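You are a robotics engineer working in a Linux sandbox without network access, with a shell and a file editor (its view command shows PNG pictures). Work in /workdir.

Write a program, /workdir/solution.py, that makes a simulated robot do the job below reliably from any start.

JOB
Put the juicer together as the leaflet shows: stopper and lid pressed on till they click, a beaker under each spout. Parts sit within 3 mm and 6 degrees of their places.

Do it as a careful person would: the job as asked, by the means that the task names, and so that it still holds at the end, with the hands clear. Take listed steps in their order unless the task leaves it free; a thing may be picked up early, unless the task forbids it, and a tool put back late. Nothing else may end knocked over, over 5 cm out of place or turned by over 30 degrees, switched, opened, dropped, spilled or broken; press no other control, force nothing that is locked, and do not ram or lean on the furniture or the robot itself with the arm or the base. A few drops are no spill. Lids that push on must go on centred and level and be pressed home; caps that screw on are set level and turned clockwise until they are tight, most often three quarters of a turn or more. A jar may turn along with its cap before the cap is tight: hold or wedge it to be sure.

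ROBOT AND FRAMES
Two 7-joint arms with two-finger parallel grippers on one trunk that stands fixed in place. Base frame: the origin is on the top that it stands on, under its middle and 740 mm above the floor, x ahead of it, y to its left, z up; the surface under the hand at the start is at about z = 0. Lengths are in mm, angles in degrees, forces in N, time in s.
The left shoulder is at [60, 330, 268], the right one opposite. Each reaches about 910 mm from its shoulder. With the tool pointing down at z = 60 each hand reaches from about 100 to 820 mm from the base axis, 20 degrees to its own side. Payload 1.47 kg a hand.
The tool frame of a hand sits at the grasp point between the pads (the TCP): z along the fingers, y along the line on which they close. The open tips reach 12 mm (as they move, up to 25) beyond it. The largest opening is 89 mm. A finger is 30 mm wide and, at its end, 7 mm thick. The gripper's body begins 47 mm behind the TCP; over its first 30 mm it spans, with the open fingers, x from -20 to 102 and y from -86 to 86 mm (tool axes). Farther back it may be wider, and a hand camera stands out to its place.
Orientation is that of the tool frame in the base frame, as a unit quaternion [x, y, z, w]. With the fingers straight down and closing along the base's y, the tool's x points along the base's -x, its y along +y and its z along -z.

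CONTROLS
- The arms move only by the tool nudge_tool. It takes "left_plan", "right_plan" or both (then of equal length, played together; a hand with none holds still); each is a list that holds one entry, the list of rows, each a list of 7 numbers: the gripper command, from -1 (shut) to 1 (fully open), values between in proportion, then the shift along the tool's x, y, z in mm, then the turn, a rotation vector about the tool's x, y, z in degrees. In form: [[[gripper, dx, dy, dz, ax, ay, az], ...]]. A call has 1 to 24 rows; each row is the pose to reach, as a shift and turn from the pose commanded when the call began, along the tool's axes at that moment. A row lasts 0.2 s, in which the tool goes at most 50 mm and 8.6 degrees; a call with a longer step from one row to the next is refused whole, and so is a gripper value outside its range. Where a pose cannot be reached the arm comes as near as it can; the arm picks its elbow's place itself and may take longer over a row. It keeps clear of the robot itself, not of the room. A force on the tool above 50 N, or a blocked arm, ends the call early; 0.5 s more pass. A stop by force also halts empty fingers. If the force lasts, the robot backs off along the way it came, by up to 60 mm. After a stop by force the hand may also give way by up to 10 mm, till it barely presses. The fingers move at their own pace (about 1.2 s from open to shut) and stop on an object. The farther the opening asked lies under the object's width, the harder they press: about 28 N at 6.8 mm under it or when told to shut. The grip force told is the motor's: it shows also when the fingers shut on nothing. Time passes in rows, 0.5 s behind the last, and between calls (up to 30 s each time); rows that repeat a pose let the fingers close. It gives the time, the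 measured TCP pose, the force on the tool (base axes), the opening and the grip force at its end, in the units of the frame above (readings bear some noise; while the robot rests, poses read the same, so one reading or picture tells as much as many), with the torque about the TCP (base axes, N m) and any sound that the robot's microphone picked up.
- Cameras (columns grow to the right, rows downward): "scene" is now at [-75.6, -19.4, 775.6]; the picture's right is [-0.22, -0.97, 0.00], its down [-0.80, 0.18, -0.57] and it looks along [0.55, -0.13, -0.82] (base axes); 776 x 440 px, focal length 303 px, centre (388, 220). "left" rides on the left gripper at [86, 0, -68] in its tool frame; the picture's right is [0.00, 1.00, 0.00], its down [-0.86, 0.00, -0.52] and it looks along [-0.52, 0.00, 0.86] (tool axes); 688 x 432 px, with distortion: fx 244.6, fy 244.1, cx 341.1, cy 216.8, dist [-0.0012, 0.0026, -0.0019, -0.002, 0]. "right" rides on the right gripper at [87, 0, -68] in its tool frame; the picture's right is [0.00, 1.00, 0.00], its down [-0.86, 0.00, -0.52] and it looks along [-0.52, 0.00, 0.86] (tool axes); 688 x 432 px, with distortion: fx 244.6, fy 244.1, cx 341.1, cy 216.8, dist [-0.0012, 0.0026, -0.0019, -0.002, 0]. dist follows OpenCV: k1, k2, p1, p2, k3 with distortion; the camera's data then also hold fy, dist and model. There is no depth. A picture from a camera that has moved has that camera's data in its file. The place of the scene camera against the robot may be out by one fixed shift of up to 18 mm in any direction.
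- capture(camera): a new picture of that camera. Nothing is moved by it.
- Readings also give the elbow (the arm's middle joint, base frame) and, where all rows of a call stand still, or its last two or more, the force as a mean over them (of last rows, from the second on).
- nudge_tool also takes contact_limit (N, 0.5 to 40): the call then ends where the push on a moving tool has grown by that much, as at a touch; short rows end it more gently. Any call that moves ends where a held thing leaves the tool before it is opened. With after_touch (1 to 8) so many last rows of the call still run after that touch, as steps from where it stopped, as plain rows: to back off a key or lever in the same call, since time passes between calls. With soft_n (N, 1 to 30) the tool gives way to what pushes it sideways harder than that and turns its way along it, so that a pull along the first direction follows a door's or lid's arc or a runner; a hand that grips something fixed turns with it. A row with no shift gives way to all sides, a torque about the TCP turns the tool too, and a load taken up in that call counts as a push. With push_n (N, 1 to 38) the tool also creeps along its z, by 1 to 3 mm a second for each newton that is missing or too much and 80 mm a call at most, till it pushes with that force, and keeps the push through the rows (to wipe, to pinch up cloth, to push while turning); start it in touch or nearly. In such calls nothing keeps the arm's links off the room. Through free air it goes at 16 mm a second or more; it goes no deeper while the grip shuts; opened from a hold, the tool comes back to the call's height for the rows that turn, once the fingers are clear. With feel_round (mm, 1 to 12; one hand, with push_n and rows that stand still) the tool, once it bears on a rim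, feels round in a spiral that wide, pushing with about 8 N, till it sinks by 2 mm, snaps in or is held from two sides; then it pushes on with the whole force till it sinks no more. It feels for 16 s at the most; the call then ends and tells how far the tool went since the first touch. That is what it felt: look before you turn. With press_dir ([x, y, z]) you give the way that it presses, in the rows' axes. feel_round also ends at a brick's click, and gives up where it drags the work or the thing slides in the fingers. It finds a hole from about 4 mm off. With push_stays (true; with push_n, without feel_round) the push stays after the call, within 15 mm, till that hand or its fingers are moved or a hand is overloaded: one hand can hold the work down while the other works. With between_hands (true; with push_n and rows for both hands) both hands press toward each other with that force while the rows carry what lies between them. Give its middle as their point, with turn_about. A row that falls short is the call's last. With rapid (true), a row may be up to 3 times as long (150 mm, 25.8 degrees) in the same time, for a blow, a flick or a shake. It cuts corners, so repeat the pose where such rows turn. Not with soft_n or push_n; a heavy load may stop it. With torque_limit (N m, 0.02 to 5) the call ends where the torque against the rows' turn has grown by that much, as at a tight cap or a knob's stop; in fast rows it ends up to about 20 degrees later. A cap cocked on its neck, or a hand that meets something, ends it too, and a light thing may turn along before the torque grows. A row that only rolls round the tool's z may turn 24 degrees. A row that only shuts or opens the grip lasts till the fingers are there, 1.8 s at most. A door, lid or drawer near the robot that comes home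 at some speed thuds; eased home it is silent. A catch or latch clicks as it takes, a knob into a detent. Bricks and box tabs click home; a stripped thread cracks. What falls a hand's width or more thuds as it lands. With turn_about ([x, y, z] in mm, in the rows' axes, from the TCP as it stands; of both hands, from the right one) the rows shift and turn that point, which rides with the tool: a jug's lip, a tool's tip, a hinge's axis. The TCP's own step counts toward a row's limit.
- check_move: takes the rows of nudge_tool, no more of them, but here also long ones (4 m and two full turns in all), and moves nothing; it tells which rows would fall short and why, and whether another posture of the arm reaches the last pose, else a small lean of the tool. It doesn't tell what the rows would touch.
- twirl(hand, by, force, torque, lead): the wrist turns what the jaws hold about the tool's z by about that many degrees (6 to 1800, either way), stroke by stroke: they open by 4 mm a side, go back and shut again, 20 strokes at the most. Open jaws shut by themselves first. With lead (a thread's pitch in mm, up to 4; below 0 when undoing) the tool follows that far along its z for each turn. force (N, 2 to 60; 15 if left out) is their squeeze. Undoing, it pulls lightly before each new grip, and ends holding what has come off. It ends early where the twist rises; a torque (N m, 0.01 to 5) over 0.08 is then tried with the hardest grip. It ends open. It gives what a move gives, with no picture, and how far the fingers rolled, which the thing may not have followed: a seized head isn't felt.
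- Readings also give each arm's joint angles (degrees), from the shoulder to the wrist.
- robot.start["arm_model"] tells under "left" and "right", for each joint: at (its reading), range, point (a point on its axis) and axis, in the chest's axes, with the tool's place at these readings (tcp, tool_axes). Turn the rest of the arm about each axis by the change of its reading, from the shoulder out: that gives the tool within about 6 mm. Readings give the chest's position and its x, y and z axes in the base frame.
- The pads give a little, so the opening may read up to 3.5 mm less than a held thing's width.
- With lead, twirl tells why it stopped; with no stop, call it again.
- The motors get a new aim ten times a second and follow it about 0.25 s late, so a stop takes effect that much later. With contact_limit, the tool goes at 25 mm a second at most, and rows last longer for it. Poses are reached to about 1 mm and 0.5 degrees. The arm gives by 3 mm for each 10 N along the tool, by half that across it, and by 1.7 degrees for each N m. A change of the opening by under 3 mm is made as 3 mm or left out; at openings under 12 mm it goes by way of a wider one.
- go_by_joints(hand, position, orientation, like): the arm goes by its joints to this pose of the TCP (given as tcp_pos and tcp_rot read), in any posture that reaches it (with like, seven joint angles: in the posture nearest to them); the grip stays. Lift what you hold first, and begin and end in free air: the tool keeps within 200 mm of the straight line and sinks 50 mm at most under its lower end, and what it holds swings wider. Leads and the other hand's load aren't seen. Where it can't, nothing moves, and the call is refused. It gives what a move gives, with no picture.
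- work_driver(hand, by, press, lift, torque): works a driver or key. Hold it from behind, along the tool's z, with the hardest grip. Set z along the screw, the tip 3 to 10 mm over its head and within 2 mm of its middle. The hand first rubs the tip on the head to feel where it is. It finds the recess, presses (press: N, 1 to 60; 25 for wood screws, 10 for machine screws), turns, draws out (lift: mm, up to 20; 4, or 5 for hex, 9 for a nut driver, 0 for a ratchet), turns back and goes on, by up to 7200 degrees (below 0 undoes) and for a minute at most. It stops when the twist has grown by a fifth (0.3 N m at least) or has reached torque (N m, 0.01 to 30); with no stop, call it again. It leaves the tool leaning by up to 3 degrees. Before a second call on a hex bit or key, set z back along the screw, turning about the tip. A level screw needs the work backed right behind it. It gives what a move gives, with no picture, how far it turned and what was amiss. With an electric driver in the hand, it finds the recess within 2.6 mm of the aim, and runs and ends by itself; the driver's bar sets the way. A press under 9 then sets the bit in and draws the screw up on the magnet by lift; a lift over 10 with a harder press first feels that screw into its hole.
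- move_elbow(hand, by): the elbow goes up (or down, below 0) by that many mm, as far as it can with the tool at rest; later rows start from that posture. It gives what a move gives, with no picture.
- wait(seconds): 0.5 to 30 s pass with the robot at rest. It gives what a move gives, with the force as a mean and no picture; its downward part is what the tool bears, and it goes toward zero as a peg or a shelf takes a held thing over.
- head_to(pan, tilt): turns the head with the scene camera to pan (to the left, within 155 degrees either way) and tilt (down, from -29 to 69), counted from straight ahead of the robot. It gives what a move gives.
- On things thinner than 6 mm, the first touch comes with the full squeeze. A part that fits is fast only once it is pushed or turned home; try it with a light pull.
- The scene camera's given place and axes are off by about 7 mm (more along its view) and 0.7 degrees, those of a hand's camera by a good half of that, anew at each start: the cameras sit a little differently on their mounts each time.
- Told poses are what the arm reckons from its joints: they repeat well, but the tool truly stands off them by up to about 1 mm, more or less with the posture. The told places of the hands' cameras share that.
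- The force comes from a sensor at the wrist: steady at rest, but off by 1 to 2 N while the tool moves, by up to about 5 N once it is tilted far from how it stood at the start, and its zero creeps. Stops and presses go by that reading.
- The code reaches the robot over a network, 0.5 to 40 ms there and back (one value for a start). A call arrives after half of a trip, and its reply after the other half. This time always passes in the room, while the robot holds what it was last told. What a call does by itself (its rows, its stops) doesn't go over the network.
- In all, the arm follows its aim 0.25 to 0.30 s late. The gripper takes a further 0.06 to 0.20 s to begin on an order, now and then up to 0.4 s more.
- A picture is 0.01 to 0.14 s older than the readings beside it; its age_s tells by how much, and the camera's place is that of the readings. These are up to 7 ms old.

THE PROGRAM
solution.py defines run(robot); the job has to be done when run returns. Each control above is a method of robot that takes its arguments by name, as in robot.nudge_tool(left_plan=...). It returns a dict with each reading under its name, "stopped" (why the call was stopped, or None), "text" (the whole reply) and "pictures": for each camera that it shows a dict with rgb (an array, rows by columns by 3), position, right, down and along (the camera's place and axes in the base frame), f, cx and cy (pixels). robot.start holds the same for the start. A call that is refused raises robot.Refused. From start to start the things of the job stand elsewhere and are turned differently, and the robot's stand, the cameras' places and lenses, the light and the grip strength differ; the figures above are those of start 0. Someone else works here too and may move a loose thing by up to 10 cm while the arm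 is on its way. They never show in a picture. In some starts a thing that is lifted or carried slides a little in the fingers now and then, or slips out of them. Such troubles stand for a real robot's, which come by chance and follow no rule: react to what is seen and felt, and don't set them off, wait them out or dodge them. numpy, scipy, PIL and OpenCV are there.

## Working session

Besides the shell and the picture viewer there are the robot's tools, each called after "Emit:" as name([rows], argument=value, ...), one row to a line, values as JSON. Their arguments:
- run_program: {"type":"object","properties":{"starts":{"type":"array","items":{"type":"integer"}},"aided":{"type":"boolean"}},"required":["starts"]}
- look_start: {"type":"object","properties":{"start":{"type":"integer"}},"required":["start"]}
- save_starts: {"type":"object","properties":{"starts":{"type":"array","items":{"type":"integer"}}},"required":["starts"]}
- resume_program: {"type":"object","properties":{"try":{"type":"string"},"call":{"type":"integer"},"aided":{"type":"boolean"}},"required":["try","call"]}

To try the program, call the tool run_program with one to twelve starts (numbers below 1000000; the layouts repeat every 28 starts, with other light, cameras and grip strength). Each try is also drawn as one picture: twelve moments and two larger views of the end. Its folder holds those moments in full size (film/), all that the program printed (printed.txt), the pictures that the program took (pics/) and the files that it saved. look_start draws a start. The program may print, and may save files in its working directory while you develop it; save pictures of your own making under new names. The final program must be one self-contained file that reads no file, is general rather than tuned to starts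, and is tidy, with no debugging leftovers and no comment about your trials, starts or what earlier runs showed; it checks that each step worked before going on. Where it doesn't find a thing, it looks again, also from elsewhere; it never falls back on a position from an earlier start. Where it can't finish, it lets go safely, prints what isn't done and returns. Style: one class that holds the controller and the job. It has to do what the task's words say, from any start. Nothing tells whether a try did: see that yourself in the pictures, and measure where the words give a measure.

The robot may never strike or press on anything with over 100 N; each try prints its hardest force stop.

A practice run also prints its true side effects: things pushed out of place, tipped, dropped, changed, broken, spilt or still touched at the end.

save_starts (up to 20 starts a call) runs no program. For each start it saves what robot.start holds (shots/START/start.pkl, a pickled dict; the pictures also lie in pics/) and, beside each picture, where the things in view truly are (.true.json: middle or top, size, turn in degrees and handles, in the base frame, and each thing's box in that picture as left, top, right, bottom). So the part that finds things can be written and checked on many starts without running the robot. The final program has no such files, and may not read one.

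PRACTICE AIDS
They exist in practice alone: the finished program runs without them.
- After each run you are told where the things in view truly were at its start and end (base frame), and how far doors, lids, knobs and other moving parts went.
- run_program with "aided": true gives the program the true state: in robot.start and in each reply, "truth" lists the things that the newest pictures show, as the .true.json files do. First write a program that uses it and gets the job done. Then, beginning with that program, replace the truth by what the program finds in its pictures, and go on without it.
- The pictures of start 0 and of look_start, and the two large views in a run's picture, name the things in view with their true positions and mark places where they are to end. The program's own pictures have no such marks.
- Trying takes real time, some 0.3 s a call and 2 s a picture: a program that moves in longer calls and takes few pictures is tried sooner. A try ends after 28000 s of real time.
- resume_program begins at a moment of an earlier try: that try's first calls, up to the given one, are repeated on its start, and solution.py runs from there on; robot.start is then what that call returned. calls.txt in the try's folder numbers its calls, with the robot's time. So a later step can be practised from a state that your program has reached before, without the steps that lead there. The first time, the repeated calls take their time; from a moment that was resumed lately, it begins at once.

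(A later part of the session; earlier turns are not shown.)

```bash
cd /workdir && cat src/c_vis.py
```

```text
# ---------------------------------------------------------------- pictures

def project(picture, camera, points):
    """Pixels of points; far outside the picture for what lies behind the camera."""
    local = (points - camera[:3, 3]) @ camera[:3, :3]
    depth = np.maximum(local[..., 2], 1e-3)
    x, y = np.clip(local[..., 0] / depth, -2, 2), np.clip(local[..., 1] / depth, -2, 2)
    k1, k2, p1, p2 = picture.dist[:4]
    r = x * x + y * y
    gain = 1 + k1 * r + k2 * r * r
    return np.stack([x * gain + 2 * p1 * x * y + p2 * (r + 2 * x * x),
                     y * gain + 2 * p2 * x * y + p1 * (r + 2 * y * y)], -1) * picture.focal + picture.centre


def sample(image, pixels, how=cv2.INTER_LINEAR):
    """Values of an image at a 1-D or 2-D array of pixels; zero outside."""
    grid = np.asarray(pixels, np.float32)
    if grid.size == 0:
        return np.zeros(grid.shape[:-1] + image.shape[2:], np.float32)
    values = cv2.remap(image, grid if grid.ndim == 3 else grid[None], None, how)
    return values if grid.ndim == 3 else values[0]


def edge_field(image, floor):
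    """Per pixel cos and sin of twice the edge normal's angle, near length one wherever an edge is."""
    gx, gy = (cv2.Sobel(image, cv2.CV_32F, *d, scale=1 / 8) for d in ((1, 0), (0, 1)))
    xx, yy, xy = (gx * gx).sum(2), (gy * gy).sum(2), (gx * gy).sum(2)
    return np.dstack([xx - yy, 2 * xy]) / (xx + yy + floor ** 2)[..., None]


def table_colour(pictures):
    """The table's colour as a camera gives it: that of most of the ground ahead of the robot."""
    ground = np.mgrid[120:460:10, -700:400:10, 0:1].reshape(3, -1).T
    pixels = []
    for picture in pictures:
        where = project(picture, camera_of(picture), ground)
        pixels.append(sample(picture.image, where[sample(picture.free, where) > 0.9]))
    pixels = np.vstack(pixels) + 8
    tint = np.log(pixels[:, ::2] / pixels[:, 1:2])
    alike = norm(tint - np.median(tint, 0)) < 0.04
    return np.percentile(pixels[alike], 65, axis=0) - 8


def colour_maps(image, table):
    """How much each pixel looks like each of the COLOURS, judged against the table's own colour."""
    r, g, b = np.moveaxis(np.log((image + 8) / (table + 8)), 2, 0).astype(np.float32)
    glare = np.float32(9) * (image[..., 0] > 249)          # where red is cut off, it may be anything higher
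    measures = (g, g), (r - g + glare, r - g), (b - g, b - g)
    return {name: np.min([np.clip(0.5 + np.minimum(most - low, high - least) / soft, 0, 1)
                          for (most, least), (low, high), soft in zip(measures, limits, (0.2, 0.04, 0.04))], 0)
            for name, limits in COLOURS.items()}


def develop(shot, hand, tool, gap, mount):
    """A picture with all that is needed to measure in it."""
    told = pose(shot['position'])
    told[:3, :3] = Rotation.from_matrix(np.array([shot['right'], shot['down'], shot['along']]).T).as_matrix()
    image = cv2.GaussianBlur(np.asarray(shot['rgb'], np.float32), (0, 0), 0.7)
    picture = Record(hand=hand, tool=tool, told=told, mount=mount, jitter=body(pose(), JITTER), image=image,
                     field=edge_field(image, 2.5), focal=np.array([shot['f'], shot.get('fy', shot['f'])]),
                     centre=np.array([shot['cx'], shot['cy']]), dist=shot.get('dist', [0] * 4))
    picture.fingers = np.add(finger_boxes(gap), [-1.5, 1.5] * 3)
    picture.frame = np.zeros(image.shape[:2], np.float32)
    picture.frame[3:-18, 3:-3] = 1
    picture.free = picture.frame.copy()
    for box in picture.fingers:
        pixels = project(picture, camera_of(picture), carry(tool, corners(box)))
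        cv2.fillConvexPoly(picture.free, cv2.convexHull(pixels.astype(np.int32)), 0)
    return picture


def camera_of(picture):
    return picture.told @ picture.mount.pose @ picture.jitter.pose


# ---------------------------------------------------------------- outlines

def body(frame, spread, kind=None):
    """Something whose pose is measured."""
    thing = Record(kind=kind, pose=frame, riders=[], failed=[], pressed=False, clicked=False)
    believe(thing, frame, spread)
    return thing


def put(thing, frame):
    """Moves a thing in thought, with all that rides on it."""
    for rider in thing.riders:
        rider.pose = frame @ inverse(thing.pose) @ rider.pose
    thing.pose = frame.copy()


def believe(thing, frame, spread, about=np.eye(4)):
    """Sets where a thing is thought to be, and how far off that may be in a frame of its own."""
    axes, origin = about[:3, :3].T, about[:3, 3]
    change = np.block([[axes, axes @ np.radians(np.cross(np.eye(3), origin)).T], [0 * axes, axes]])
    put(thing, frame)
    thing.prior = thing.pose
    thing.certainty = change.T @ np.diag(np.array(spread, float) ** -2) @ change
    if thing.kind in GRIPS and thing.kind not in PERIOD:
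        thing.certainty[5, 5] += 100


def stand(thing, frame, spread):
    """The same, with the doubt given in the base's axes about the thing's middle."""
    believe(thing, frame, spread, level_axes(frame, middle(thing.kind, frame)))


def outline(kind, eye):
    """Points, tangents and lengths along all edges of a part that an eye might see, in the part's frame."""
    shape = SHAPES[kind]
    pieces = []
    for x, y, radius, z in shape.rings:
        points = circle(radius, z, x, y, int(np.clip(radius * 1.2, 20, 72)))
        pieces.append((points, (np.roll(points, 1, 0) - np.roll(points, -1, 0)) / 2))
    lines = list(shape.lines)
    for x, y, r0, z0, r1, z1 in shape.walls:
        if abs(z1 - z0) > 9:
            facing = (r0 + (r1 - r0) * (eye[2] - z0) / (z1 - z0)) / np.hypot(eye[0] - x, eye[1] - y)
            for side in (-1, 1) if abs(facing) < 1 else ():
                angle = np.arctan2(eye[1] - y, eye[0] - x) + side * np.arccos(facing)
                lines.append([(x + r * np.cos(angle), y + r * np.sin(angle), z) for r, z in ((r0, z0), (r1, z1))])
    for start, end in np.array(lines, float).reshape(-1, 2, 3):
        count = int(np.clip(norm(end - start) / 4, 2, 12))
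        step = (end - start) / count
        pieces.append((start + np.outer(np.arange(count) + 0.5, step), np.tile(step, (count, 1))))
    return tuple(np.vstack(column) for column in zip(*pieces))


def behind_boxes(boxes, points, eye):
    """Whether any of some boxes stands between points and an eye."""
    boxes, ray = np.reshape(boxes, (-1, 1, 6)), eye - points + 1e-9
    near, far = np.sort([(boxes[..., i::2] - points) / ray for i in (0, 1)], 0)
    return (far.min(2) > np.maximum(near.max(2), 0)).any(0)


def hidden(kind, points, eye):
    """Whether a part stands between points and an eye, all in the part's frame."""
    shape = SHAPES[kind]
    ray = (eye - points) / norm(eye - points)[:, None]
    start = points + 1.5 * ray
    x, y, r0, z0, r1, z1 = np.reshape(shape.walls, (-1, 6)).T[:, :, None]
    slope = (r1 - r0) / np.where(z1 == z0, 1e-3, z1 - z0)
    px, py = start[:, 0] - x, start[:, 1] - y
    radius, growth = r0 + slope * (start[:, 2] - z0), slope * ray[:, 2]
    a = ray[:, 0] ** 2 + ray[:, 1] ** 2 - growth ** 2
    b = px * ray[:, 0] + py * ray[:, 1] - radius * growth
    blocked = behind_boxes(shape.boxes, start, eye)
    with np.errstate(all='ignore'):
        root = np.sqrt(b * b - a * (px * px + py * py - radius ** 2))
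        for reach in ((root - b) / a, (-root - b) / a):
            share = (start[:, 2] + reach * ray[:, 2] - z0) / np.where(z1 == z0, 1e-3, z1 - z0)
            blocked |= ((reach > 0) & (share >= 0) & (share <= 1)).any(0)
    return blocked


def screened(points, eye, things):
    """Whether any of some things stands between points and an eye."""
    blocked, centre = np.zeros(len(points), bool), points.sum(0) / max(len(points), 1)
    for thing in things:
        if not blocked.all() and norm(np.cross(thing.pose[:3, 3] - eye, centre - eye)) < 300 * norm(centre - eye):
            back = inverse(thing.pose)
            blocked[~blocked] = hidden(thing.kind, carry(back, points[~blocked]), carry(back, eye[None])[0])
    return blocked


def in_sight(picture, thing, points, others):
    """Which points of a thing show in a picture."""
    if thing.kind == 'fingers':
        return np.ones(len(points), bool)
    camera = camera_of(picture)
    world = carry(thing.pose, points)
    eye, back = camera[:3, 3], inverse(picture.tool)
    seen = sample(picture.frame, project(picture, camera, world)) > 0.9
    seen &= ~behind_boxes(picture.fingers, carry(back, world), carry(back, eye[None])[0])
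    seen[seen] = ~screened(world[seen], eye, [thing] + [other for other in others if other is not thing])
    return seen


def edges_in_sight(picture, thing, others):
    """The edge pieces of a thing and its riders that show in a picture, in the thing's frame."""
    pieces = []
    for member in [thing] + thing.riders:
        points, steps = outline(member.kind, (inverse(member.pose) @ camera_of(picture))[:3, 3])
        seen, place = in_sight(picture, member, points, others), inverse(thing.pose) @ member.pose
        pieces.append((carry(place, points[seen]), steps[seen] @ place[:3, :3].T))
    return tuple(np.vstack(column) for column in zip(*pieces))


def trace(picture, frame, points, steps):
    """Pixels, normals and pixel lengths of edge pieces for one pose or several."""
    camera = camera_of(picture)
    pixels = project(picture, camera, carry(frame, points))
    along = project(picture, camera, carry(frame, points + 0.1 * steps)) - pixels
    length = norm(along) + 1e-9
    return pixels, along[..., ::-1] * [-1, 1] / length[..., None], 10 * length


def aligned(picture, pixels, normals):
    """From -1 to 1: whether the picture has an edge across these normals."""
    field = sample(picture.field, pixels)
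    return field[..., 0] * (2 * normals[..., 0] ** 2 - 1) + field[..., 1] * 2 * normals.prod(-1)


def agreement(picture, thing, others, frames):
    """How well a thing's edges and colours would fit a picture at each of several poses near its own.

    The fit runs up to one. With it comes the length of edge, in pixels, that it is judged by.
    """
    points, steps = edges_in_sight(picture, thing, others)
    if len(points) < 8:
        return np.zeros(len(frames)), 0
    pixels, normals, length = trace(picture, frames, points, steps)
    length = np.minimum(length.mean(0), 6)
    edges = aligned(picture, pixels, normals) @ length / length.sum()
    colours = [np.ones((len(frames), 1))]
    if thing.kind in SOLIDS and not thing.riders and carry(thing.pose, part_points(thing.kind))[:, 2].min() < 4:
        for name, spots in SHAPES[thing.kind].spots:
            spots = carry(frames, spots[in_sight(picture, thing, spots, others)])
            colours.append(sample(picture.colours[name], project(picture, camera_of(picture), spots)))
    return edges * (0.4 + 0.6 * np.hstack(colours).mean(1)), length.sum()


def fits(pictures, thing, others, frames):
    """The same for several pictures; those that show much of the thing count most."""
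    total, weights = np.zeros(len(frames)), 1e-6
    for picture in pictures:
        fit, weight = agreement(picture, thing, others, frames)
        total, weights = total + fit * weight ** 2, weights + weight ** 2
    return total / weights, np.sqrt(weights)


def fit_of(pictures, thing, others):
    return fits(pictures, thing, others, thing.pose[None])[0][0]


def best_shift(pictures, thing, others, roam):
    """The thing's pose, shifted level by up to some mm to where it fits pictures best; the fit; its weight."""
    frames = upright(*np.mgrid[-roam:roam:11j, -roam:roam:11j].reshape(2, -1)) @ thing.pose
    fit, weight = fits(pictures, thing, others, frames)
    return frames[fit.argmax()], fit.max(), weight


def match(picture, thing, others, reach):
    """Pairs the thing's edges with the picture's, within some pixels."""
    points, steps = edges_in_sight(picture, thing, others)
    pixels, normals, length = trace(picture, thing.pose, points, steps)
    offsets = np.arange(-reach - 1, reach + 1.1, 0.25)
    values = sample(picture.image, pixels[:, None] + normals[:, None] * offsets[:, None], cv2.INTER_CUBIC)
    slope, offsets = norm(values[:, 4:] - values[:, :-4]), offsets[3:-3]
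    before, here, after = slope[:, :-2], slope[:, 1:-1], slope[:, 2:]
    merit = (here >= before) * (here > after) * (here > 3) * here / (here + 12) * np.exp(-(offsets / reach) ** 2)
    best = np.arange(len(points)), merit.argmax(1)
    bend = np.minimum(before[best] - 2 * here[best] + after[best], -1e-6)
    offset = offsets[best[1]] + np.clip(0.125 * (before[best] - after[best]) / bend, -0.25, 0.25)
    found = pixels + normals * offset[:, None]
    weight = (merit[best] > 0) * np.maximum(aligned(picture, found, normals), 0) ** 2 * np.minimum(length / 6, 1)
    keep = weight > 0.02
    return points[keep], found[keep], normals[keep], weight[keep]


def levers(frame, points, pulls):
    """How residuals change with a small shift and turn of their points about a frame."""
    return np.hstack([pulls @ frame[:3, :3], np.radians(np.cross(points - frame[:3, 3], pulls) @ frame[:3, :3])])


def adjust(pairs, reach, cameras):
    """Moves things, and if asked the cameras too, till matched edges meet. Gives what is then sure of each."""
    moving = [thing for _, thing, _ in pairs]
    if cameras:
        moving += [picture.mount for picture, _, _ in pairs] + [picture.jitter for picture, _, _ in pairs]
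    moving = list({id(thing): thing for thing in moving}.values())
    slot = {id(thing): np.arange(6) + 6 * i for i, thing in enumerate(moving)}
    for _ in range(3):
        normal = linalg.block_diag(*[thing.certainty for thing in moving])
        push = -normal @ np.concatenate([twist(inverse(thing.prior) @ thing.pose) for thing in moving])
        for picture, thing, (points, found, normals, weight) in pairs:
            camera, world = camera_of(picture), carry(thing.pose, points)
            error = ((project(picture, camera, world) - found) * normals).sum(1)
            local = (world - camera[:3, 3]) @ camera[:3, :3]
            pulls = normals * picture.focal / local[:, 2:]
            pulls = np.c_[pulls, -(pulls * local[:, :2]).sum(1) / local[:, 2]] @ camera[:3, :3].T
            rows, index = levers(thing.pose, world, pulls), slot[id(thing)]
            if cameras:
                rows = np.hstack([rows, np.tile(-levers(camera, world, pulls), 2)])
                index = np.r_[index, slot[id(picture.mount)], slot[id(picture.jitter)]]
            weighted = rows.T * weight / (1 + (3 * error / reach) ** 2)
            normal[np.ix_(index, index)] += weighted @ rows
            push[index] -= weighted @ error
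        doubt = inverse(normal)
        for thing, step in zip(moving, (doubt @ push).reshape(-1, 2, 3)):
            put(thing, thing.pose @ pose(*step))
    return {key: inverse(doubt[np.ix_(index, index)]) for key, index in slot.items()}


def refine(sightings, others=(), reaches=(3, 2, 1.5), cameras=False):
    """Fits things to pictures, given as (picture, thing). What is learnt about the cameras is kept."""
    for reach in reaches:
        pairs = [(picture, thing, match(picture, thing, others, reach)) for picture, thing in sightings]
        certainty = adjust(pairs, reach, cameras)
    for picture, _ in sightings if cameras else ():
        picture.mount.prior, picture.mount.certainty = picture.mount.pose, certainty[id(picture.mount)]


def hunt(pictures, thing, others, frame, spread, about, count=1200):
    """Finds a thing that may be well off a pose, by trying many poses ever closer round the best. Gives the fit."""
    random, moves = np.random.default_rng(0), np.zeros((1, 6))
    put(thing, frame)
    for scale in (1.3, 0.45, 0.18, 0.07):
        moves = np.vstack([moves, moves[np.arange(count) % len(moves)] + random.normal(0, scale, (count, 6)) * spread])
        frames = frame @ about @ pose(moves[:, :3], moves[:, 3:]) @ inverse(about)
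        order = np.argsort(-fits(pictures, thing, others, frames)[0] + 0.004 * ((moves / spread) ** 2).sum(1))
        moves = moves[order[:25]]
        put(thing, frames[order[0]])
    believe(thing, thing.pose, np.multiply(spread, 0.5), about)
    refine([(picture, thing) for picture in pictures], others, (2, 1.5))
    return fit_of(pictures, thing, others)


def set_true(pictures):
    """Finds how a camera sits on its hand from the open fingers in its pictures."""
    still = Record(**vars(pictures[0]))
    still.image = np.median([picture.image for picture in pictures], 0).astype(np.float32)
    still.field, still.jitter = edge_field(still.image, 6), body(pose(), [0.001] * 6)
    fingers = body(still.tool, FINGERS, 'fingers')
    shifts = pose(np.mgrid[-12:12:25j, -12:12:25j, -16:16:17j].reshape(3, -1).T)
    fit, _ = agreement(still, fingers, [], still.told @ inverse(shifts) @ inverse(still.told) @ still.tool)
    still.mount.pose = shifts[fit.argmax()]
    refine([(still, fingers)], reaches=(4, 3, 2), cameras=True)


# ---------------------------------------------------------------- finding parts

def mark_map(picture, kind, xs, ys):
    """On a level grid: how much a picture shows the mark of a part, and what that counts for."""
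    height, radius, colour, spot = MARKS[kind]
    step, camera = xs[1] - xs[0], camera_of(picture)
    grid = np.stack(np.broadcast_arrays(xs[:, None], ys, float(height)), -1)
    pixels = project(picture, camera, grid)
    free = sample(picture.free, pixels)
    field = edge_field(sample(picture.image, pixels), 2.5) * free[..., None]
    span = int(radius / step) + 4
    across, along = np.mgrid[-span:span + 1, -span:span + 1] * step
    angle = 2 * np.arctan2(across, along)

    def round_about(values, ring, factor=1):
        kernel = np.exp(-((np.hypot(across, along) - ring) / step) ** 2)
        return cv2.filter2D(values, -1, kernel * factor / kernel.sum(), borderType=cv2.BORDER_CONSTANT)

    seen = round_about(free, radius)
    edges = round_about(field[..., 0], radius, np.cos(angle)) + round_about(field[..., 1], radius, np.sin(angle))
    tint = round_about(sample(picture.colours[colour], pixels) * free, spot) / np.maximum(round_about(free, spot), 0.5)
    nearness = np.minimum(400 / norm(grid - camera[:3, 3]), 1.3)
    return np.maximum(edges, 0) / np.maximum(seen, 0.5) * tint, np.maximum(2 * seen - 1, 0) * nearness ** 4


def spot(pictures, kind, area, count):
    """The likeliest places of a part in an area (x from, to, y from, to)."""
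    xs, ys = np.arange(area[0], area[1], 2.0), np.arange(area[2], area[3], 2.0)
    total, weight = np.zeros((2, len(xs), len(ys)))
    for picture in pictures:
        near = abs(ys - picture.told[1, 3]) < 560
        if near.sum() > 20:
            score, counts = mark_map(picture, kind, xs, ys[near])
            total[:, near] += counts * cv2.GaussianBlur(cv2.dilate(score, np.ones((3, 3))), (0, 0), 1)
            weight[:, near] += counts
    score = total / (weight + 0.25)
    peaks = np.argwhere((score == ndimage.maximum_filter(score, 15)) & (score > max(0.03, 0.25 * score.max())))
    return [(xs[i], ys[j]) for i, j in sorted(peaks, key=lambda peak: -score[tuple(peak)])[:count]]


def size_up(pictures, kind, x, y, others):
    """A part stood at a place and turned to fit the best pictures of it, with its fit and those sightings."""
    thing = body(upright(x, y), STANDING, kind)
    near = [picture for picture in pictures if norm(picture.told[:3, 3] - [x, y, 0]) < 720]
    tried = [(picture, *best_shift([picture], thing, others, 7)) for picture in near]
    tried = [(picture, body(frame, STANDING, kind), weight) for picture, frame, _, weight in tried if weight > 25]
    tried.sort(key=lambda entry: -entry[2])
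    yaw, thing.fit, thing.views = 0, 0, []
    if kind in PERIOD and tried:
        yaws = np.arange(0, PERIOD[kind], 2.5).reshape(-1, 6)
        fits = np.zeros(yaws.shape)
        for picture, view, weight in tried[:4]:
            for row, some in zip(fits, yaws):
                view.pose = view.prior @ upright(yaw=some.mean())
                row += weight * agreement(picture, view, others, view.prior @ upright(yaw=some))[0]
        yaw = yaws.flat[fits.argmax()]
    total = 1e-6
    for picture, view, _ in tried:
        view.pose = view.prior @ upright(yaw=yaw)
        view.pose, fit, weight = best_shift([picture], view, others, 3)
        thing.views.append((picture, view, fit))
        thing.fit, total = thing.fit + fit * weight ** 2, total + weight ** 2
    thing.fit /= total
    believe(thing, upright(x, y, 0, yaw), STANDING)
    return thing


def settle(things, others, cameras):
    """Fits newly spotted things to all the pictures in which they showed well, and judges each anew."""
    good = [(picture, thing, view) for thing in things for picture, view, fit in thing.views if fit >= 0.6 * thing.fit]
    if good:
        pairs = [(picture, thing, match(picture, view, [other for other in others if other is not thing], 2))
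                 for picture, thing, view in good]
        adjust(pairs, 15, cameras)
        adjust(pairs, 4, cameras)
        refine([(picture, thing) for picture, thing, _ in good], others, (2, 1.5), cameras)
    for thing in things:
        thing.fit = fit_of([picture for picture, _, _ in thing.views], thing, others)


def size_up_holder(pictures, place, others):
    pictures = [picture for picture in pictures if norm(picture.told[:2, 3] - place) < 600]
    thing = body(upright(*place), STANDING, 'holder')
    thing.fit = hunt(pictures, thing, others, thing.pose, (6, 6, 0.01, 0.01, 0.01, 25), pose(), 300)
    return thing


def sheet_fit(pictures, frames, inset):
    """For leaflets standing at some poses: how much whiter it is some mm inside their edges than outside."""
    rims = [np.vstack([streak((0, step - 210, step), (0, 210 - step, step), 12)]
                      + [streak((0, side * (210 - step), 20), (0, side * (210 - step), 280), 8) for side in (-1, 1)])
            for step in (inset, -inset)]
    rims = [carry(frames.reshape(-1, 4, 4) @ LEANING, rim) for rim in rims]
    total, seen = 0, 1
    for picture in pictures:
        inner, outer = (project(picture, camera_of(picture), rim) for rim in rims)
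        free, white = sample(picture.free, inner) * sample(picture.free, outer), picture.colours['white']
        total, seen = total + (free * (sample(white, inner) - sample(white, outer))).sum(1), seen + free.sum(1)
    return (total / seen).reshape(frames.shape[:-2])


def find_leaflets(pictures):
    """The sheets that lean at the back of the table."""
    frames, leaflets = upright(*np.mgrid[400:620:8, -800:800:8]), []
    fit = sheet_fit(pictures, frames, 8)
    for frame in frames[(fit == ndimage.maximum_filter(fit, 60)) & (fit > 0.25)]:
        for inset in (5, 3, 2):
            near = frame @ upright(*inset * np.mgrid[-2:2:9j, -2:2:9j, 0:1, -0.6:0.6:7j].reshape(4, -1))
            frame = near[sheet_fit(pictures, near, inset).argmax()]
        leaflets.append(body(frame @ LEANING, KNOWN, 'leaflet'))
    return leaflets


def strays(pictures, heights, things):
    """Places where the map has bare table but pictures show something lying, the largest first."""
    ground = np.moveaxis(np.mgrid[GROUND], 0, -1)
    views, covered = 0, 0
    for picture in pictures:
        camera = camera_of(picture)
        pixels = project(picture, camera, np.dstack([ground, np.full(heights.shape, 10)]))
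        seen = (sample(picture.free, pixels) > 0.9) & (norm(ground - camera[:2, 3]) < 1.4 * camera[2, 3])
        views, covered = views + seen, covered + seen * (sample(picture.colours['table'], pixels) < 0.5)
    new = (views >= 2) & (covered > 0.7 * views) & ndimage.binary_erosion(heights == 0) & ~footprints(things, 8)
    labels, count = ndimage.label(ndimage.binary_dilation(new, iterations=2))
    blobs = sorted((ground[new & (labels == number + 1)] for number in range(count)), key=len, reverse=True)
    return [blob.mean(0) for blob in blobs if len(blob) > 1]


def size_up_lying(pictures, kind, place, others):
    """A part laid at a place in the way that fits the nearest pictures best."""
    pictures = sorted(pictures, key=lambda picture: norm(picture.told[:2, 3] - place))[:4]
    tried = []
    for rest in lying_poses(kind):
        for yaw in range(0, 360 if tilt_of(rest) < 170 else 1, 8):
            thing = body(upright(*place, 0, yaw) @ rest, STANDING, kind)
            thing.pose, thing.fit, _ = best_shift(pictures, thing, others, 14)
            tried.append(thing)
    tried = sorted(tried, key=lambda thing: -thing.fit)[:4]
    for thing in tried:
        about = level_axes(thing.pose, middle(kind, thing.pose))
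        thing.fit = hunt(pictures, thing, others, thing.pose, np.multiply(STANDING, 0.4), about, 150)
    return max(tried, key=lambda thing: thing.fit)


def footprints(things, margin):
    """The cells of the map that things stand on, or nearly."""
    ground = np.moveaxis(np.mgrid[GROUND], 0, -1)
    points = np.stack([np.dstack([ground, np.full(ground.shape[:2], z)]) for z in (5, 25, 55)])
    return np.any([ndimage.binary_fill_holes(distance(points, thing.kind, thing.pose).min(0) < margin)
                   for thing in things], 0)


def carve(heights, picture):
    """Lowers a map of how high things may stand to where a camera saw the bare table past them."""
    grid, camera = np.moveaxis(np.mgrid[GROUND], 0, -1), camera_of(picture)
    bare = cv2.erode(cv2.medianBlur(picture.colours['table'], 3) * picture.free, np.ones((3, 3)))
    for z in range(0, CLUTTER_TOP, 10):
        near = norm(grid - camera[:2, 3]) < 1.6 * (camera[2, 3] - z)
        pixels = project(picture, camera, np.dstack([grid, np.full(heights.shape, z)]))
        heights[near & (heights > z) & (sample(bare, pixels) > 0.5)] = z


def clutter_room(heights):
    """The distance from the clutter on a map, on a grid of 10 mm; below zero inside."""
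    tops = ndimage.grey_dilation(ndimage.median_filter(heights, 3), 3)
    free = np.arange(0, 400, 10) > np.where(tops > 0, np.minimum(tops + 20, CLUTTER_TOP), -1)[..., None]
    inside = np.maximum(ndimage.distance_transform_edt(~free) - 1, 0)
    return (10 * (ndimage.distance_transform_edt(free) - inside)).astype(np.float32)
```

```bash
cd /workdir && sed -n 1,440p src/d_job.py
```

```text
# ---------------------------------------------------------------- the job

def tightness(room, least, ample):
    """A cost for little room."""
    return 10 * np.maximum(1 - room / ample, 0) ** 2 + UNFIT * (room < least)


def without(things, *some):
    return [thing for thing in things if not any(thing is other for other in some)]


def apart(one, other):
    """The level distance between the middles of two things."""
    return norm((middle(one.kind, one.pose) - middle(other.kind, other.pose))[:2])


def doubt(part):
    return STANDING if on_table(part.kind, part.pose) else SEATED


def seat(goal):
    return goal.support.pose @ pose(goal.offset)


def table_goal(x, y, yaw=0):
    """A stop on the table, on the way to a part's place."""
    return Record(support=body(upright(x, y, 0, yaw), KNOWN), offset=(0, 0, 0), rise=PICK_RISE, final=False)


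def choose(candidates, wanted, least):
    """The best fitting candidates that are wanted and do not stand in one another."""
    chosen = []
    for thing in sorted(candidates, key=lambda thing: -thing.fit):
        if (thing.fit > least and [other.kind for other in chosen].count(thing.kind) < wanted.count(thing.kind)
                and all(apart(thing, other) > 0.8 * (MARKS[thing.kind][1] + MARKS[other.kind][1]) for other in chosen)):
            chosen.append(thing)
    return chosen


def best_grasp(kind, taking, setting):
    """The least cost of taking a part and setting it down with one grasp, and which hand and grasp that is."""
    setting = setting.reshape(len(HANDS), -1, len(HEADINGS))
    setting = np.min([np.roll(setting, turn // 15, -1) for turn in range(0, 360, PERIOD.get(kind, 15))], 0)
    cost = taking + setting.reshape(taking.shape)
    side, index = np.unravel_index(cost.argmin(), cost.shape)
    return Record(cost=cost.min(), hand=list(HANDS)[side], index=index)


class JuicerJob:
    """Drives the robot and keeps what is known about the parts. A step that fails raises RuntimeError."""

    def __init__(self, robot):
        self.robot = robot
        self.reading = robot.start
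        self.arms = {hand: read_arm(robot.start, hand) for hand in HANDS}
        self.aim = {hand: self.tool(hand) for hand in HANDS}
        self.opening = dict.fromkeys(HANDS, WIDE)
        self.hand = 'right'                     # the hand that moved last
        self.parked = set()
        self.trail = []                         # poses by which that hand came into a tight place
        self.mounts = {hand: body(pose(), MOUNT) for hand in HANDS}
        self.table = {}                         # the table's colour in each camera
        self.tours = 0
        self.fixtures = [body(upright(), KNOWN, 'post')]
        self.fixtures += [body(arm.foot, KNOWN, 'column') for arm in self.arms.values()]
        self.heights = None                     # how high things may stand on the table
        self.room = None                        # the distance from all of them that are no parts
        self.wall = np.inf
        self.leaflets = []
        self.base = None
        self.loose = []                         # parts that are not yet in their places
        self.placed = {}                        # those that are, by their step
        self.part = self.goal = None            # what is being worked on
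        self.held = None

    # ------------------------------------------------------------ readings and plain moves

    def call(self, control, **arguments):
        self.reading = getattr(self.robot, control)(**arguments)
        sound = str(self.reading.get('heard'))
        if self.part and self.part.kind in SNAP_TRAVEL and ('snap' in sound or 'click' in sound):
            self.part.clicked = True
        D.call(self, control, arguments)  #D
        return self.reading

    def tool(self, hand):
        return pose(self.reading[hand + '_tcp_pos'],
                    Rotation.from_quat(self.reading[hand + '_tcp_rot']).as_rotvec(degrees=True))

    def joints(self, hand):
        return np.array(self.reading[hand + '_joint angles'], float)

    def gap(self, hand):
        return self.reading[hand + '_finger_gap']

    def lift_force(self, hand):
        return self.reading[hand + '_contact_force'][2]

    def nudge(self, hand, moves, **limits):
        rows = [[2 * self.opening[hand] / WIDE - 1, *map(float, move)] for move in moves]
        return self.call('nudge_tool', **{hand + '_plan': [rows]}, **limits)

    def grip(self, hand, opening):
        if opening != self.opening[hand]:
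            self.opening[hand] = opening
            self.nudge(hand, np.zeros((1, 6)))

    def glide(self, hand, target, step=25, touch=None):
        """Goes straight to a pose, in rows of some mm. Gives False if a touch or anything else kept it from there."""
        while True:
            move = twist(inverse(self.aim[hand]) @ target)
            count = int(np.ceil(max(norm(move[:3]) / step, norm(move[3:]) / 5, 1)))
            moves = np.outer(np.arange(1, min(count, 24) + 1) / count, move)
            if self.nudge(hand, moves, **({'contact_limit': touch} if touch else {}))['stopped']:
                self.aim[hand] = self.tool(hand)
                return False
            self.aim[hand] = self.aim[hand] @ pose(moves[-1, :3], moves[-1, 3:])
            D.landed(self, hand)  #D
            if count <= 24:
                return norm(self.tool(hand)[:2, 3] - target[:2, 3]) < 4

    def feel_along(self, hand, targets, step=5, touch=6):
        """Goes through some poses till something is touched, and remembers the way back."""
        for target in targets:
            self.trail.append(self.aim[hand])
            if not self.glide(hand, target, step, touch):
                return False
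        return True

    def back_out(self):
        while self.trail:
            self.glide(self.hand, self.trail.pop(), 12)

    def leave(self, hand, tool, way):
        """Goes from a grip to where the hand hovers. Gives whether it got there."""
        self.trail.clear()
        return all(self.glide(hand, pose(way[i]) @ tool, step) for i, step in ((1, 6), (3, 12), (5, 25)))

    def swing(self, hand, target, joints):
        """Goes to a pose by the joints."""
        self.call('go_by_joints', hand=hand, position=target[:3, 3].tolist(), like=joints.tolist(),
                  orientation=Rotation.from_matrix(target[:3, :3]).as_quat().tolist())
        self.aim[hand] = target
        D.landed(self, hand, joints)  #D
        if self.reading['stopped'] or norm(self.tool(hand)[:3, 3] - target[:3, 3]) > 5:
            self.aim[hand] = self.tool(hand)
            raise RuntimeError(f'the {hand} arm did not get there: {self.reading["stopped"]}')

    # ------------------------------------------------------------ room and routes

    def things(self):
        """All that stands about and is known by its shape."""
        things = [self.base, *self.placed.values(), *self.loose, *self.leaflets]
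        return without(things, None, self.held and self.held.part)

    def beaker_places(self):
        return self.base.pose @ pose([offset for kind, _, offset, _ in STEPS if kind == 'beaker'])

    def clutter_distance(self, points):
        if self.room is None:
            return points[..., 2] - CLUTTER_TOP + 50
        cells = (points - [GROUND[0].start, GROUND[1].start, 0]) / 10
        return ndimage.map_coordinates(self.room, np.moveaxis(cells, -1, 0), order=1, mode='nearest')

    def crowding(self, points, radii, things, least, ample):
        """For each of several clouds of points or spheres: a cost for how near it comes to things and clutter."""
        cost = 2 * tightness((self.clutter_distance(points) - radii).min(1), -8, 32)
        far = ample + np.max(radii)
        low, high = points.min((0, 1)) - far, points.max((0, 1)) + far
        for thing in things:
            outside = carry(thing.pose, part_points(thing.kind))
            if (low < outside.max(0)).all() and (outside.min(0) < high).all():
                cost += tightness((distance(points, thing.kind, thing.pose, far) - radii).min(1), least, ample)
        return cost

    def hemming(self, hand, points, radii):
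        """The same for the table, the wall and the robot itself, from which the arm keeps its own distances."""
        own, other, far = self.arms[hand], self.arms[OTHER[hand]], 75 + np.max(radii)
        rooms = [points[..., 2] - 2, self.wall - 4 - points[..., 0], norm(points - own.points[1]) - 106]
        rooms += [distance(points, kind, frame, far) - kept
                  for kind, frame, kept in (('post', pose(), 6), ('column', own.foot, 18), ('column', other.foot, 50))]
        low, high = points.min((0, 1)) - far, points.max((0, 1)) + far
        rooms += [norm(points - centre) - radius - 50 for centre, radius in zip(other.waiting, LINK_RADII)
                  if (low - radius < centre).all() and (centre < high + radius).all()]
        return tightness((np.min(rooms, 0) - radii).min(1), 0, 20)

    def arm_cost(self, hand, joints, things):
        spheres, radii = link_spheres(self.arms[hand], joints)[:, 5:], LINK_RADII[5:]
        return self.crowding(spheres, radii, things, 6, 30) + self.hemming(hand, spheres, radii)

    def rate(self, hand, paths, shell, things, least=1):
        """The cost of each of several short paths of the tool, with points that ride on it."""
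        arm, count = self.arms[hand], len(paths)
        joints, miss = solve(arm, paths[:, [0, -1]].reshape(-1, 4, 4))
        cost = strain(arm, joints, miss).reshape(count, 2).sum(1)
        joints = joints.reshape(count, 2, 7)
        cost += UNFIT * (abs(joints[:, 0] - joints[:, 1]).max(1) > 70)
        fit = cost < UNFIT
        if fit.any():
            cost[fit] += self.arm_cost(hand, joints[fit].reshape(-1, 7), things).reshape(-1, 2).max(1)
            fit = cost < UNFIT
        if fit.any():
            points = carry(paths[fit], shell).reshape(fit.sum(), -1, 3)
            cost[fit] += self.crowding(points, 0, things, least, 12) + self.hemming(hand, points, 0)
        return cost

    def either_hand(self, paths, shell, things):
        """The same for both hands; the one at work is preferred."""
        return np.array([self.rate(hand, paths, shell, things) + 3 * (hand != self.hand) for hand in HANDS])

    def routes(self, hand, target):
        """Lists of poses with joint angles that lead to a pose, rising first and sinking last; the roomiest first."""
        arm, things, lifts = self.arms[hand], self.things(), np.array([0, 50, 110, 180, 260])
        ends = np.concatenate([raised(self.tool(hand), lifts), raised(target, lifts)])
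        for end, lift in zip(ends, np.tile(lifts, 2)):
            wrist = end[:3, 3] - WRIST * end[:3, 2] - arm.points[0]
            out = norm(wrist[:2])
            if lift:
                end[:2, 3] += wrist[:2] * (np.clip(out, 260, np.sqrt(max(680 ** 2 - wrist[2] ** 2, 9e4))) / out - 1)
        joints, miss = solve(arm, ends)
        joints[0] = self.joints(hand)
        usable = (miss < 1) & (abs(joints) < abs(arm.limits).max(1) - 1).all(1) & (ends[:, 2, 3] < 520)
        shell = hand_points(self.gap(hand), spacing=25)
        if self.held and self.held.hand == hand:
            shell = np.vstack([shell, carry(self.held.place, part_points(self.held.part.kind))])

        def leg(start, end, count, ample):
            between = np.linspace(joints[start], joints[end], count)[1:-1]
            points = carry(forward(arm, between)[0], shell)
            return (self.crowding(points, 0, things, 3, ample) + self.hemming(hand, points, 0)
                    + self.arm_cost(hand, between, things)).max()

        ups = {0: 0, **{i: leg(0, i, 6, 15) for i in range(1, 5) if usable[i]}}
        downs = {5: 0, **{j: leg(j, 5, 6, 15) for j in range(6, 10) if usable[j]}}
        for cost, i, j in sorted((ups[i] + leg(i, j, 18, 60) + downs[j] + 0.3 * (i + j), i, j)
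                                 for i in ups for j in downs):
            D.route(hand, cost, i, j)  #D
            stops, corner_points = [], list(dict.fromkeys([0, i, j, 5]))
            for start, end in zip(corner_points, corner_points[1:]):
                between = np.linspace(joints[start], joints[end], int(abs(joints[end, 0] - joints[start, 0]) // 65) + 2)
                stops += [*zip(forward(arm, between)[0][1:-1], between[1:-1]), (ends[end], joints[end])]
            yield stops

    def route(self, hand, target):
        """Takes a hand through free air to a pose."""
        self.hand = hand
        self.parked.discard(hand)
        self.trail.clear()
        for tries in range(5):
            *_, stops = islice(self.routes(hand, target), tries + 1)
            try:
                for stop in stops:
                    self.swing(hand, *stop)
                return
            except self.robot.Refused as refusal:
                D.log('REFUSED', refusal)  #D
                reason = refusal
                self.glide(hand, raised(self.aim[hand], 15), 5, touch=6)
        raise RuntimeError(f'the {hand} arm cannot go there: {reason}')

    def park(self, hand):
        if hand not in self.parked:
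            self.route(hand, self.arms[hand].parking)
            self.parked.add(hand)

    def travel(self, hand, target, opening):
        """Takes a hand to a pose and an opening, with the other arm out of the way."""
        self.park(OTHER[hand])
        self.grip(hand, min(opening, self.opening[hand]))
        self.route(hand, target)
        self.grip(hand, opening)

    # ------------------------------------------------------------ looking

    def look(self, hand):
        shot = self.robot.capture(camera=hand)['pictures'][hand]
        picture = develop(shot, hand, self.tool(hand), self.gap(hand), self.mounts[hand])
        if hand in self.table:
            picture.colours = colour_maps(picture.image, self.table[hand])
        D.look(self, picture)  #D
        return picture

    def tour(self):
        """Pictures of the whole table from both hands, each time from other places."""
        pictures, shift = [], self.tours % 3
        self.tours += 1
        for hand, side in HANDS.items():
            own = []
            for x, y, heading in SURVEY:
                self.travel(hand, tool_pose((x - 40 * shift, side * (y + 60 * shift), 400), side * heading), WIDE)
                own.append(self.look(hand))
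            if hand not in self.table:
                set_true(own)
                self.table[hand] = table_colour(own)
                for picture in own:
                    picture.colours = colour_maps(picture.image, self.table[hand])
            pictures += own
        return pictures

    def survey(self):
        """Finds all parts that are still wanted, trues the cameras on them and maps what else stands about."""
        pictures = self.tour()
        wanted = [step[0] for step in STEPS if step not in self.placed] + ['base'] * (not self.placed)
        fixed = [self.base, *self.placed.values()] if self.placed else []
        candidates = [size_up(pictures, kind, x, y, fixed) for kind in dict.fromkeys(wanted)
                      for x, y in spot(pictures, kind, (-60, 740, -1150, 800), 2 + 2 * wanted.count(kind))]
        candidates = [thing for thing in candidates if all(apart(thing, other) > 25 for other in fixed)]
        clear = choose(candidates, wanted, 0.55)
        settle(clear, clear + fixed, True)
        for thing in without(candidates, *clear):
            settle([thing], fixed, False)
        for kind in dict.fromkeys(wanted):
            if [thing.kind for thing in clear].count(kind) < wanted.count(kind):
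                candidates += self.fallen(pictures, kind, clear + fixed)
        found = choose(candidates, wanted, 0.38)
        self.loose = [thing for thing in found if thing.kind != 'base']
        self.base = next((thing for thing in found + fixed if thing.kind == 'base'), None)
        self.leaflets = find_leaflets(pictures)
        if self.base:
            self.loose += self.holder_near(pictures)
        self.map_clutter(pictures)
        D.surveyed(self, candidates)  #D

    def holder_near(self, pictures):
        """The stopper's holder, in a list, if it stands near the place of a beaker."""
        candidates = [size_up_holder(pictures, place, self.things()) for x, y in self.beaker_places()[:, :2, 3]
                      for place in spot(pictures, 'holder', (x - 120, x + 120, y - 120, y + 120), 3)
                      if all(distance(np.array([(*place, 8)]), thing.kind, thing.pose) > 8 for thing in self.things())]
        D.recognised(self, Record(kind='holder'), candidates)  #D
        return choose(candidates, ['holder'], 0.6)

    def map_clutter(self, pictures):
        self.heights = np.full(np.mgrid[GROUND].shape[1:], float(CLUTTER_TOP))
        for picture in pictures:
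            carve(self.heights, picture)
        self.wall = np.mgrid[GROUND[0]][(self.heights == 0).sum(1) >= 10].max(initial=500) + 5
        self.heights[footprints(self.things() + self.fixtures, 20)] = 0
        self.room = clutter_room(self.heights)

    def views_of(self, thing, count):
        """Pictures of where a thing is thought to be, from well above it and from headings far apart."""
        centre, headings = middle(thing.kind, thing.pose), np.tile(HEADINGS, 2)
        heights = np.repeat([max(centre[2] + 150, 250), 360], len(HEADINGS))
        views = upright(*centre[:2], heights) @ tool_pose((0, 0, 0), headings) @ upright(x=50)
        cost = self.either_hand(views[:, None], hand_points(WIDE), self.things()) + heights / 40
        points, others = carry(thing.pose, part_points(thing.kind)), without(self.things(), thing)
        for number, eye in enumerate(carry(views, CAMERA)[:, 0]):
            cost[:, number] += 30 * np.mean(screened(points, eye, others))
        pictures = []
        while len(pictures) < count and cost.min() < UNFIT:
            side, best = np.unravel_index(cost.argmin(), cost.shape)
            cost += 30 * np.maximum(1 - abs(wrap(headings - headings[best])) / 120, 0)
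            cost[1 - side] += 5
            self.travel(list(HANDS)[side], views[best], WIDE)
            pictures.append(self.look(self.hand))
        return pictures

    def track(self, picture, thing, spread, roam):
        """Fits a thing anew within some mm of where it was. Gives whether it is there; None if it cannot be seen."""
        before, others = thing.pose, self.things() + ([self.held.part] if self.held else [])
        stand(thing, before, spread)
        put(thing, best_shift([picture], thing, others, roam)[0])
        refine([(picture, thing)], others)
        (fit,), weight = agreement(picture, thing, others, thing.pose[None])
        D.tracked(self, picture, thing, before, fit, weight)  #D
        if fit < SHOWS or weight < (150 if thing is self.base else 30):
            put(thing, before)
            return None if weight < (300 if thing is self.base else 30) else False
        return True

    def see_juicer(self, picture):
        """Measures the juicer as a whole, which may have been moved. Gives whether it shows."""
        base, before = self.base, self.base.pose
        seen = self.track(picture, base, BUILT if base.riders else KNOWN, 3)
        if seen is False:
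            seen = hunt([picture], base, self.things(), before, MOVED, pose()) > SHOWS + 0.1
            D.log('juicer hunted', seen, twist(inverse(before) @ base.pose))  #D
            if not seen:
                put(base, before)
        return seen

    def see_held(self, picture):
        """Measures how the held part sits in the fingers, which may have changed."""
        held, others = self.held, self.things()
        part, expected = held.part, picture.tool @ held.place
        believe(part, expected, GRIPPED, held.pinch)
        refine([(picture, part)], others)
        best, best_fit = part.pose, fit_of([picture], part, others)
        D.held(self, picture, expected, 'steady', best_fit)  #D
        for spread in (SLID, SWUNG):
            fit = hunt([picture], part, others, expected, spread, held.pinch)
            D.held(self, picture, expected, 'SLID' if fit > best_fit + 0.04 else 'slid', fit)  #D
            if fit > best_fit + 0.04:
                best, best_fit = part.pose, fit
            if best_fit > 0.6:
                break
        put(part, best)
        held.place = inverse(picture.tool) @ best

    def fallen(self, pictures, kind, others):
        """Candidates for a part that lies on its side, or askew on its seat."""
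        candidates = []
        if self.heights is not None and kind in LYING:
            candidates += [size_up_lying(pictures, kind, place, others)
                           for place in strays(pictures, self.heights, others + self.fixtures)[:3]]
        if self.part and self.part.kind == kind and not on_table(kind, seat(self.goal)):
            frame = seat(self.goal)
            frame = frame @ upright(yaw=(yaw_of(self.part.pose) - yaw_of(frame)) * (PERIOD.get(kind) != 360))
            thing = body(frame, SEATED, kind)
            thing.fit = hunt(pictures, thing, others, frame, ASKEW, level_axes(frame, middle(kind, frame)))
            if middle(kind, thing.pose)[2] > middle(kind, frame)[2] - 3:
                candidates.append(thing)
        return candidates

    def recognise(self, pictures, part, least):
        """Looks for a part round where it was; with several pictures also for a fallen one. Gives whether it shows."""
        (x, y, _), others = middle(part.kind, part.pose), without(self.things(), part)
        candidates = [size_up(pictures, part.kind, *place, others)
                      for place in spot(pictures, part.kind, (x - 250, x + 250, y - 250, y + 250), 4)]
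        candidates = [thing for thing in candidates if all(apart(thing, other) > 25 for other in others)]
        for thing in candidates:
            settle([thing], others, False)
        if len(pictures) > 1 and not choose(candidates, [part.kind], 0.65):
            candidates += self.fallen(pictures, part.kind, others)
        D.recognised(self, part, candidates)  #D
        found = choose(candidates, [part.kind], least)
        if found:
            put(part, found[0].pose)
        return bool(found)

    def find_again(self, part, picture=None):
        """Finds a part that is not where it was: in the picture at hand, from above, or on the whole table."""
        if not (picture and self.recognise([picture], part, 0.55)):
            if not self.recognise(self.views_of(part, 3), part, SHOWS):
                self.survey()

    # ------------------------------------------------------------ choosing a grasp

    def rate_ways(self, hand, part, frames, places, pinches, rise, opening):
```

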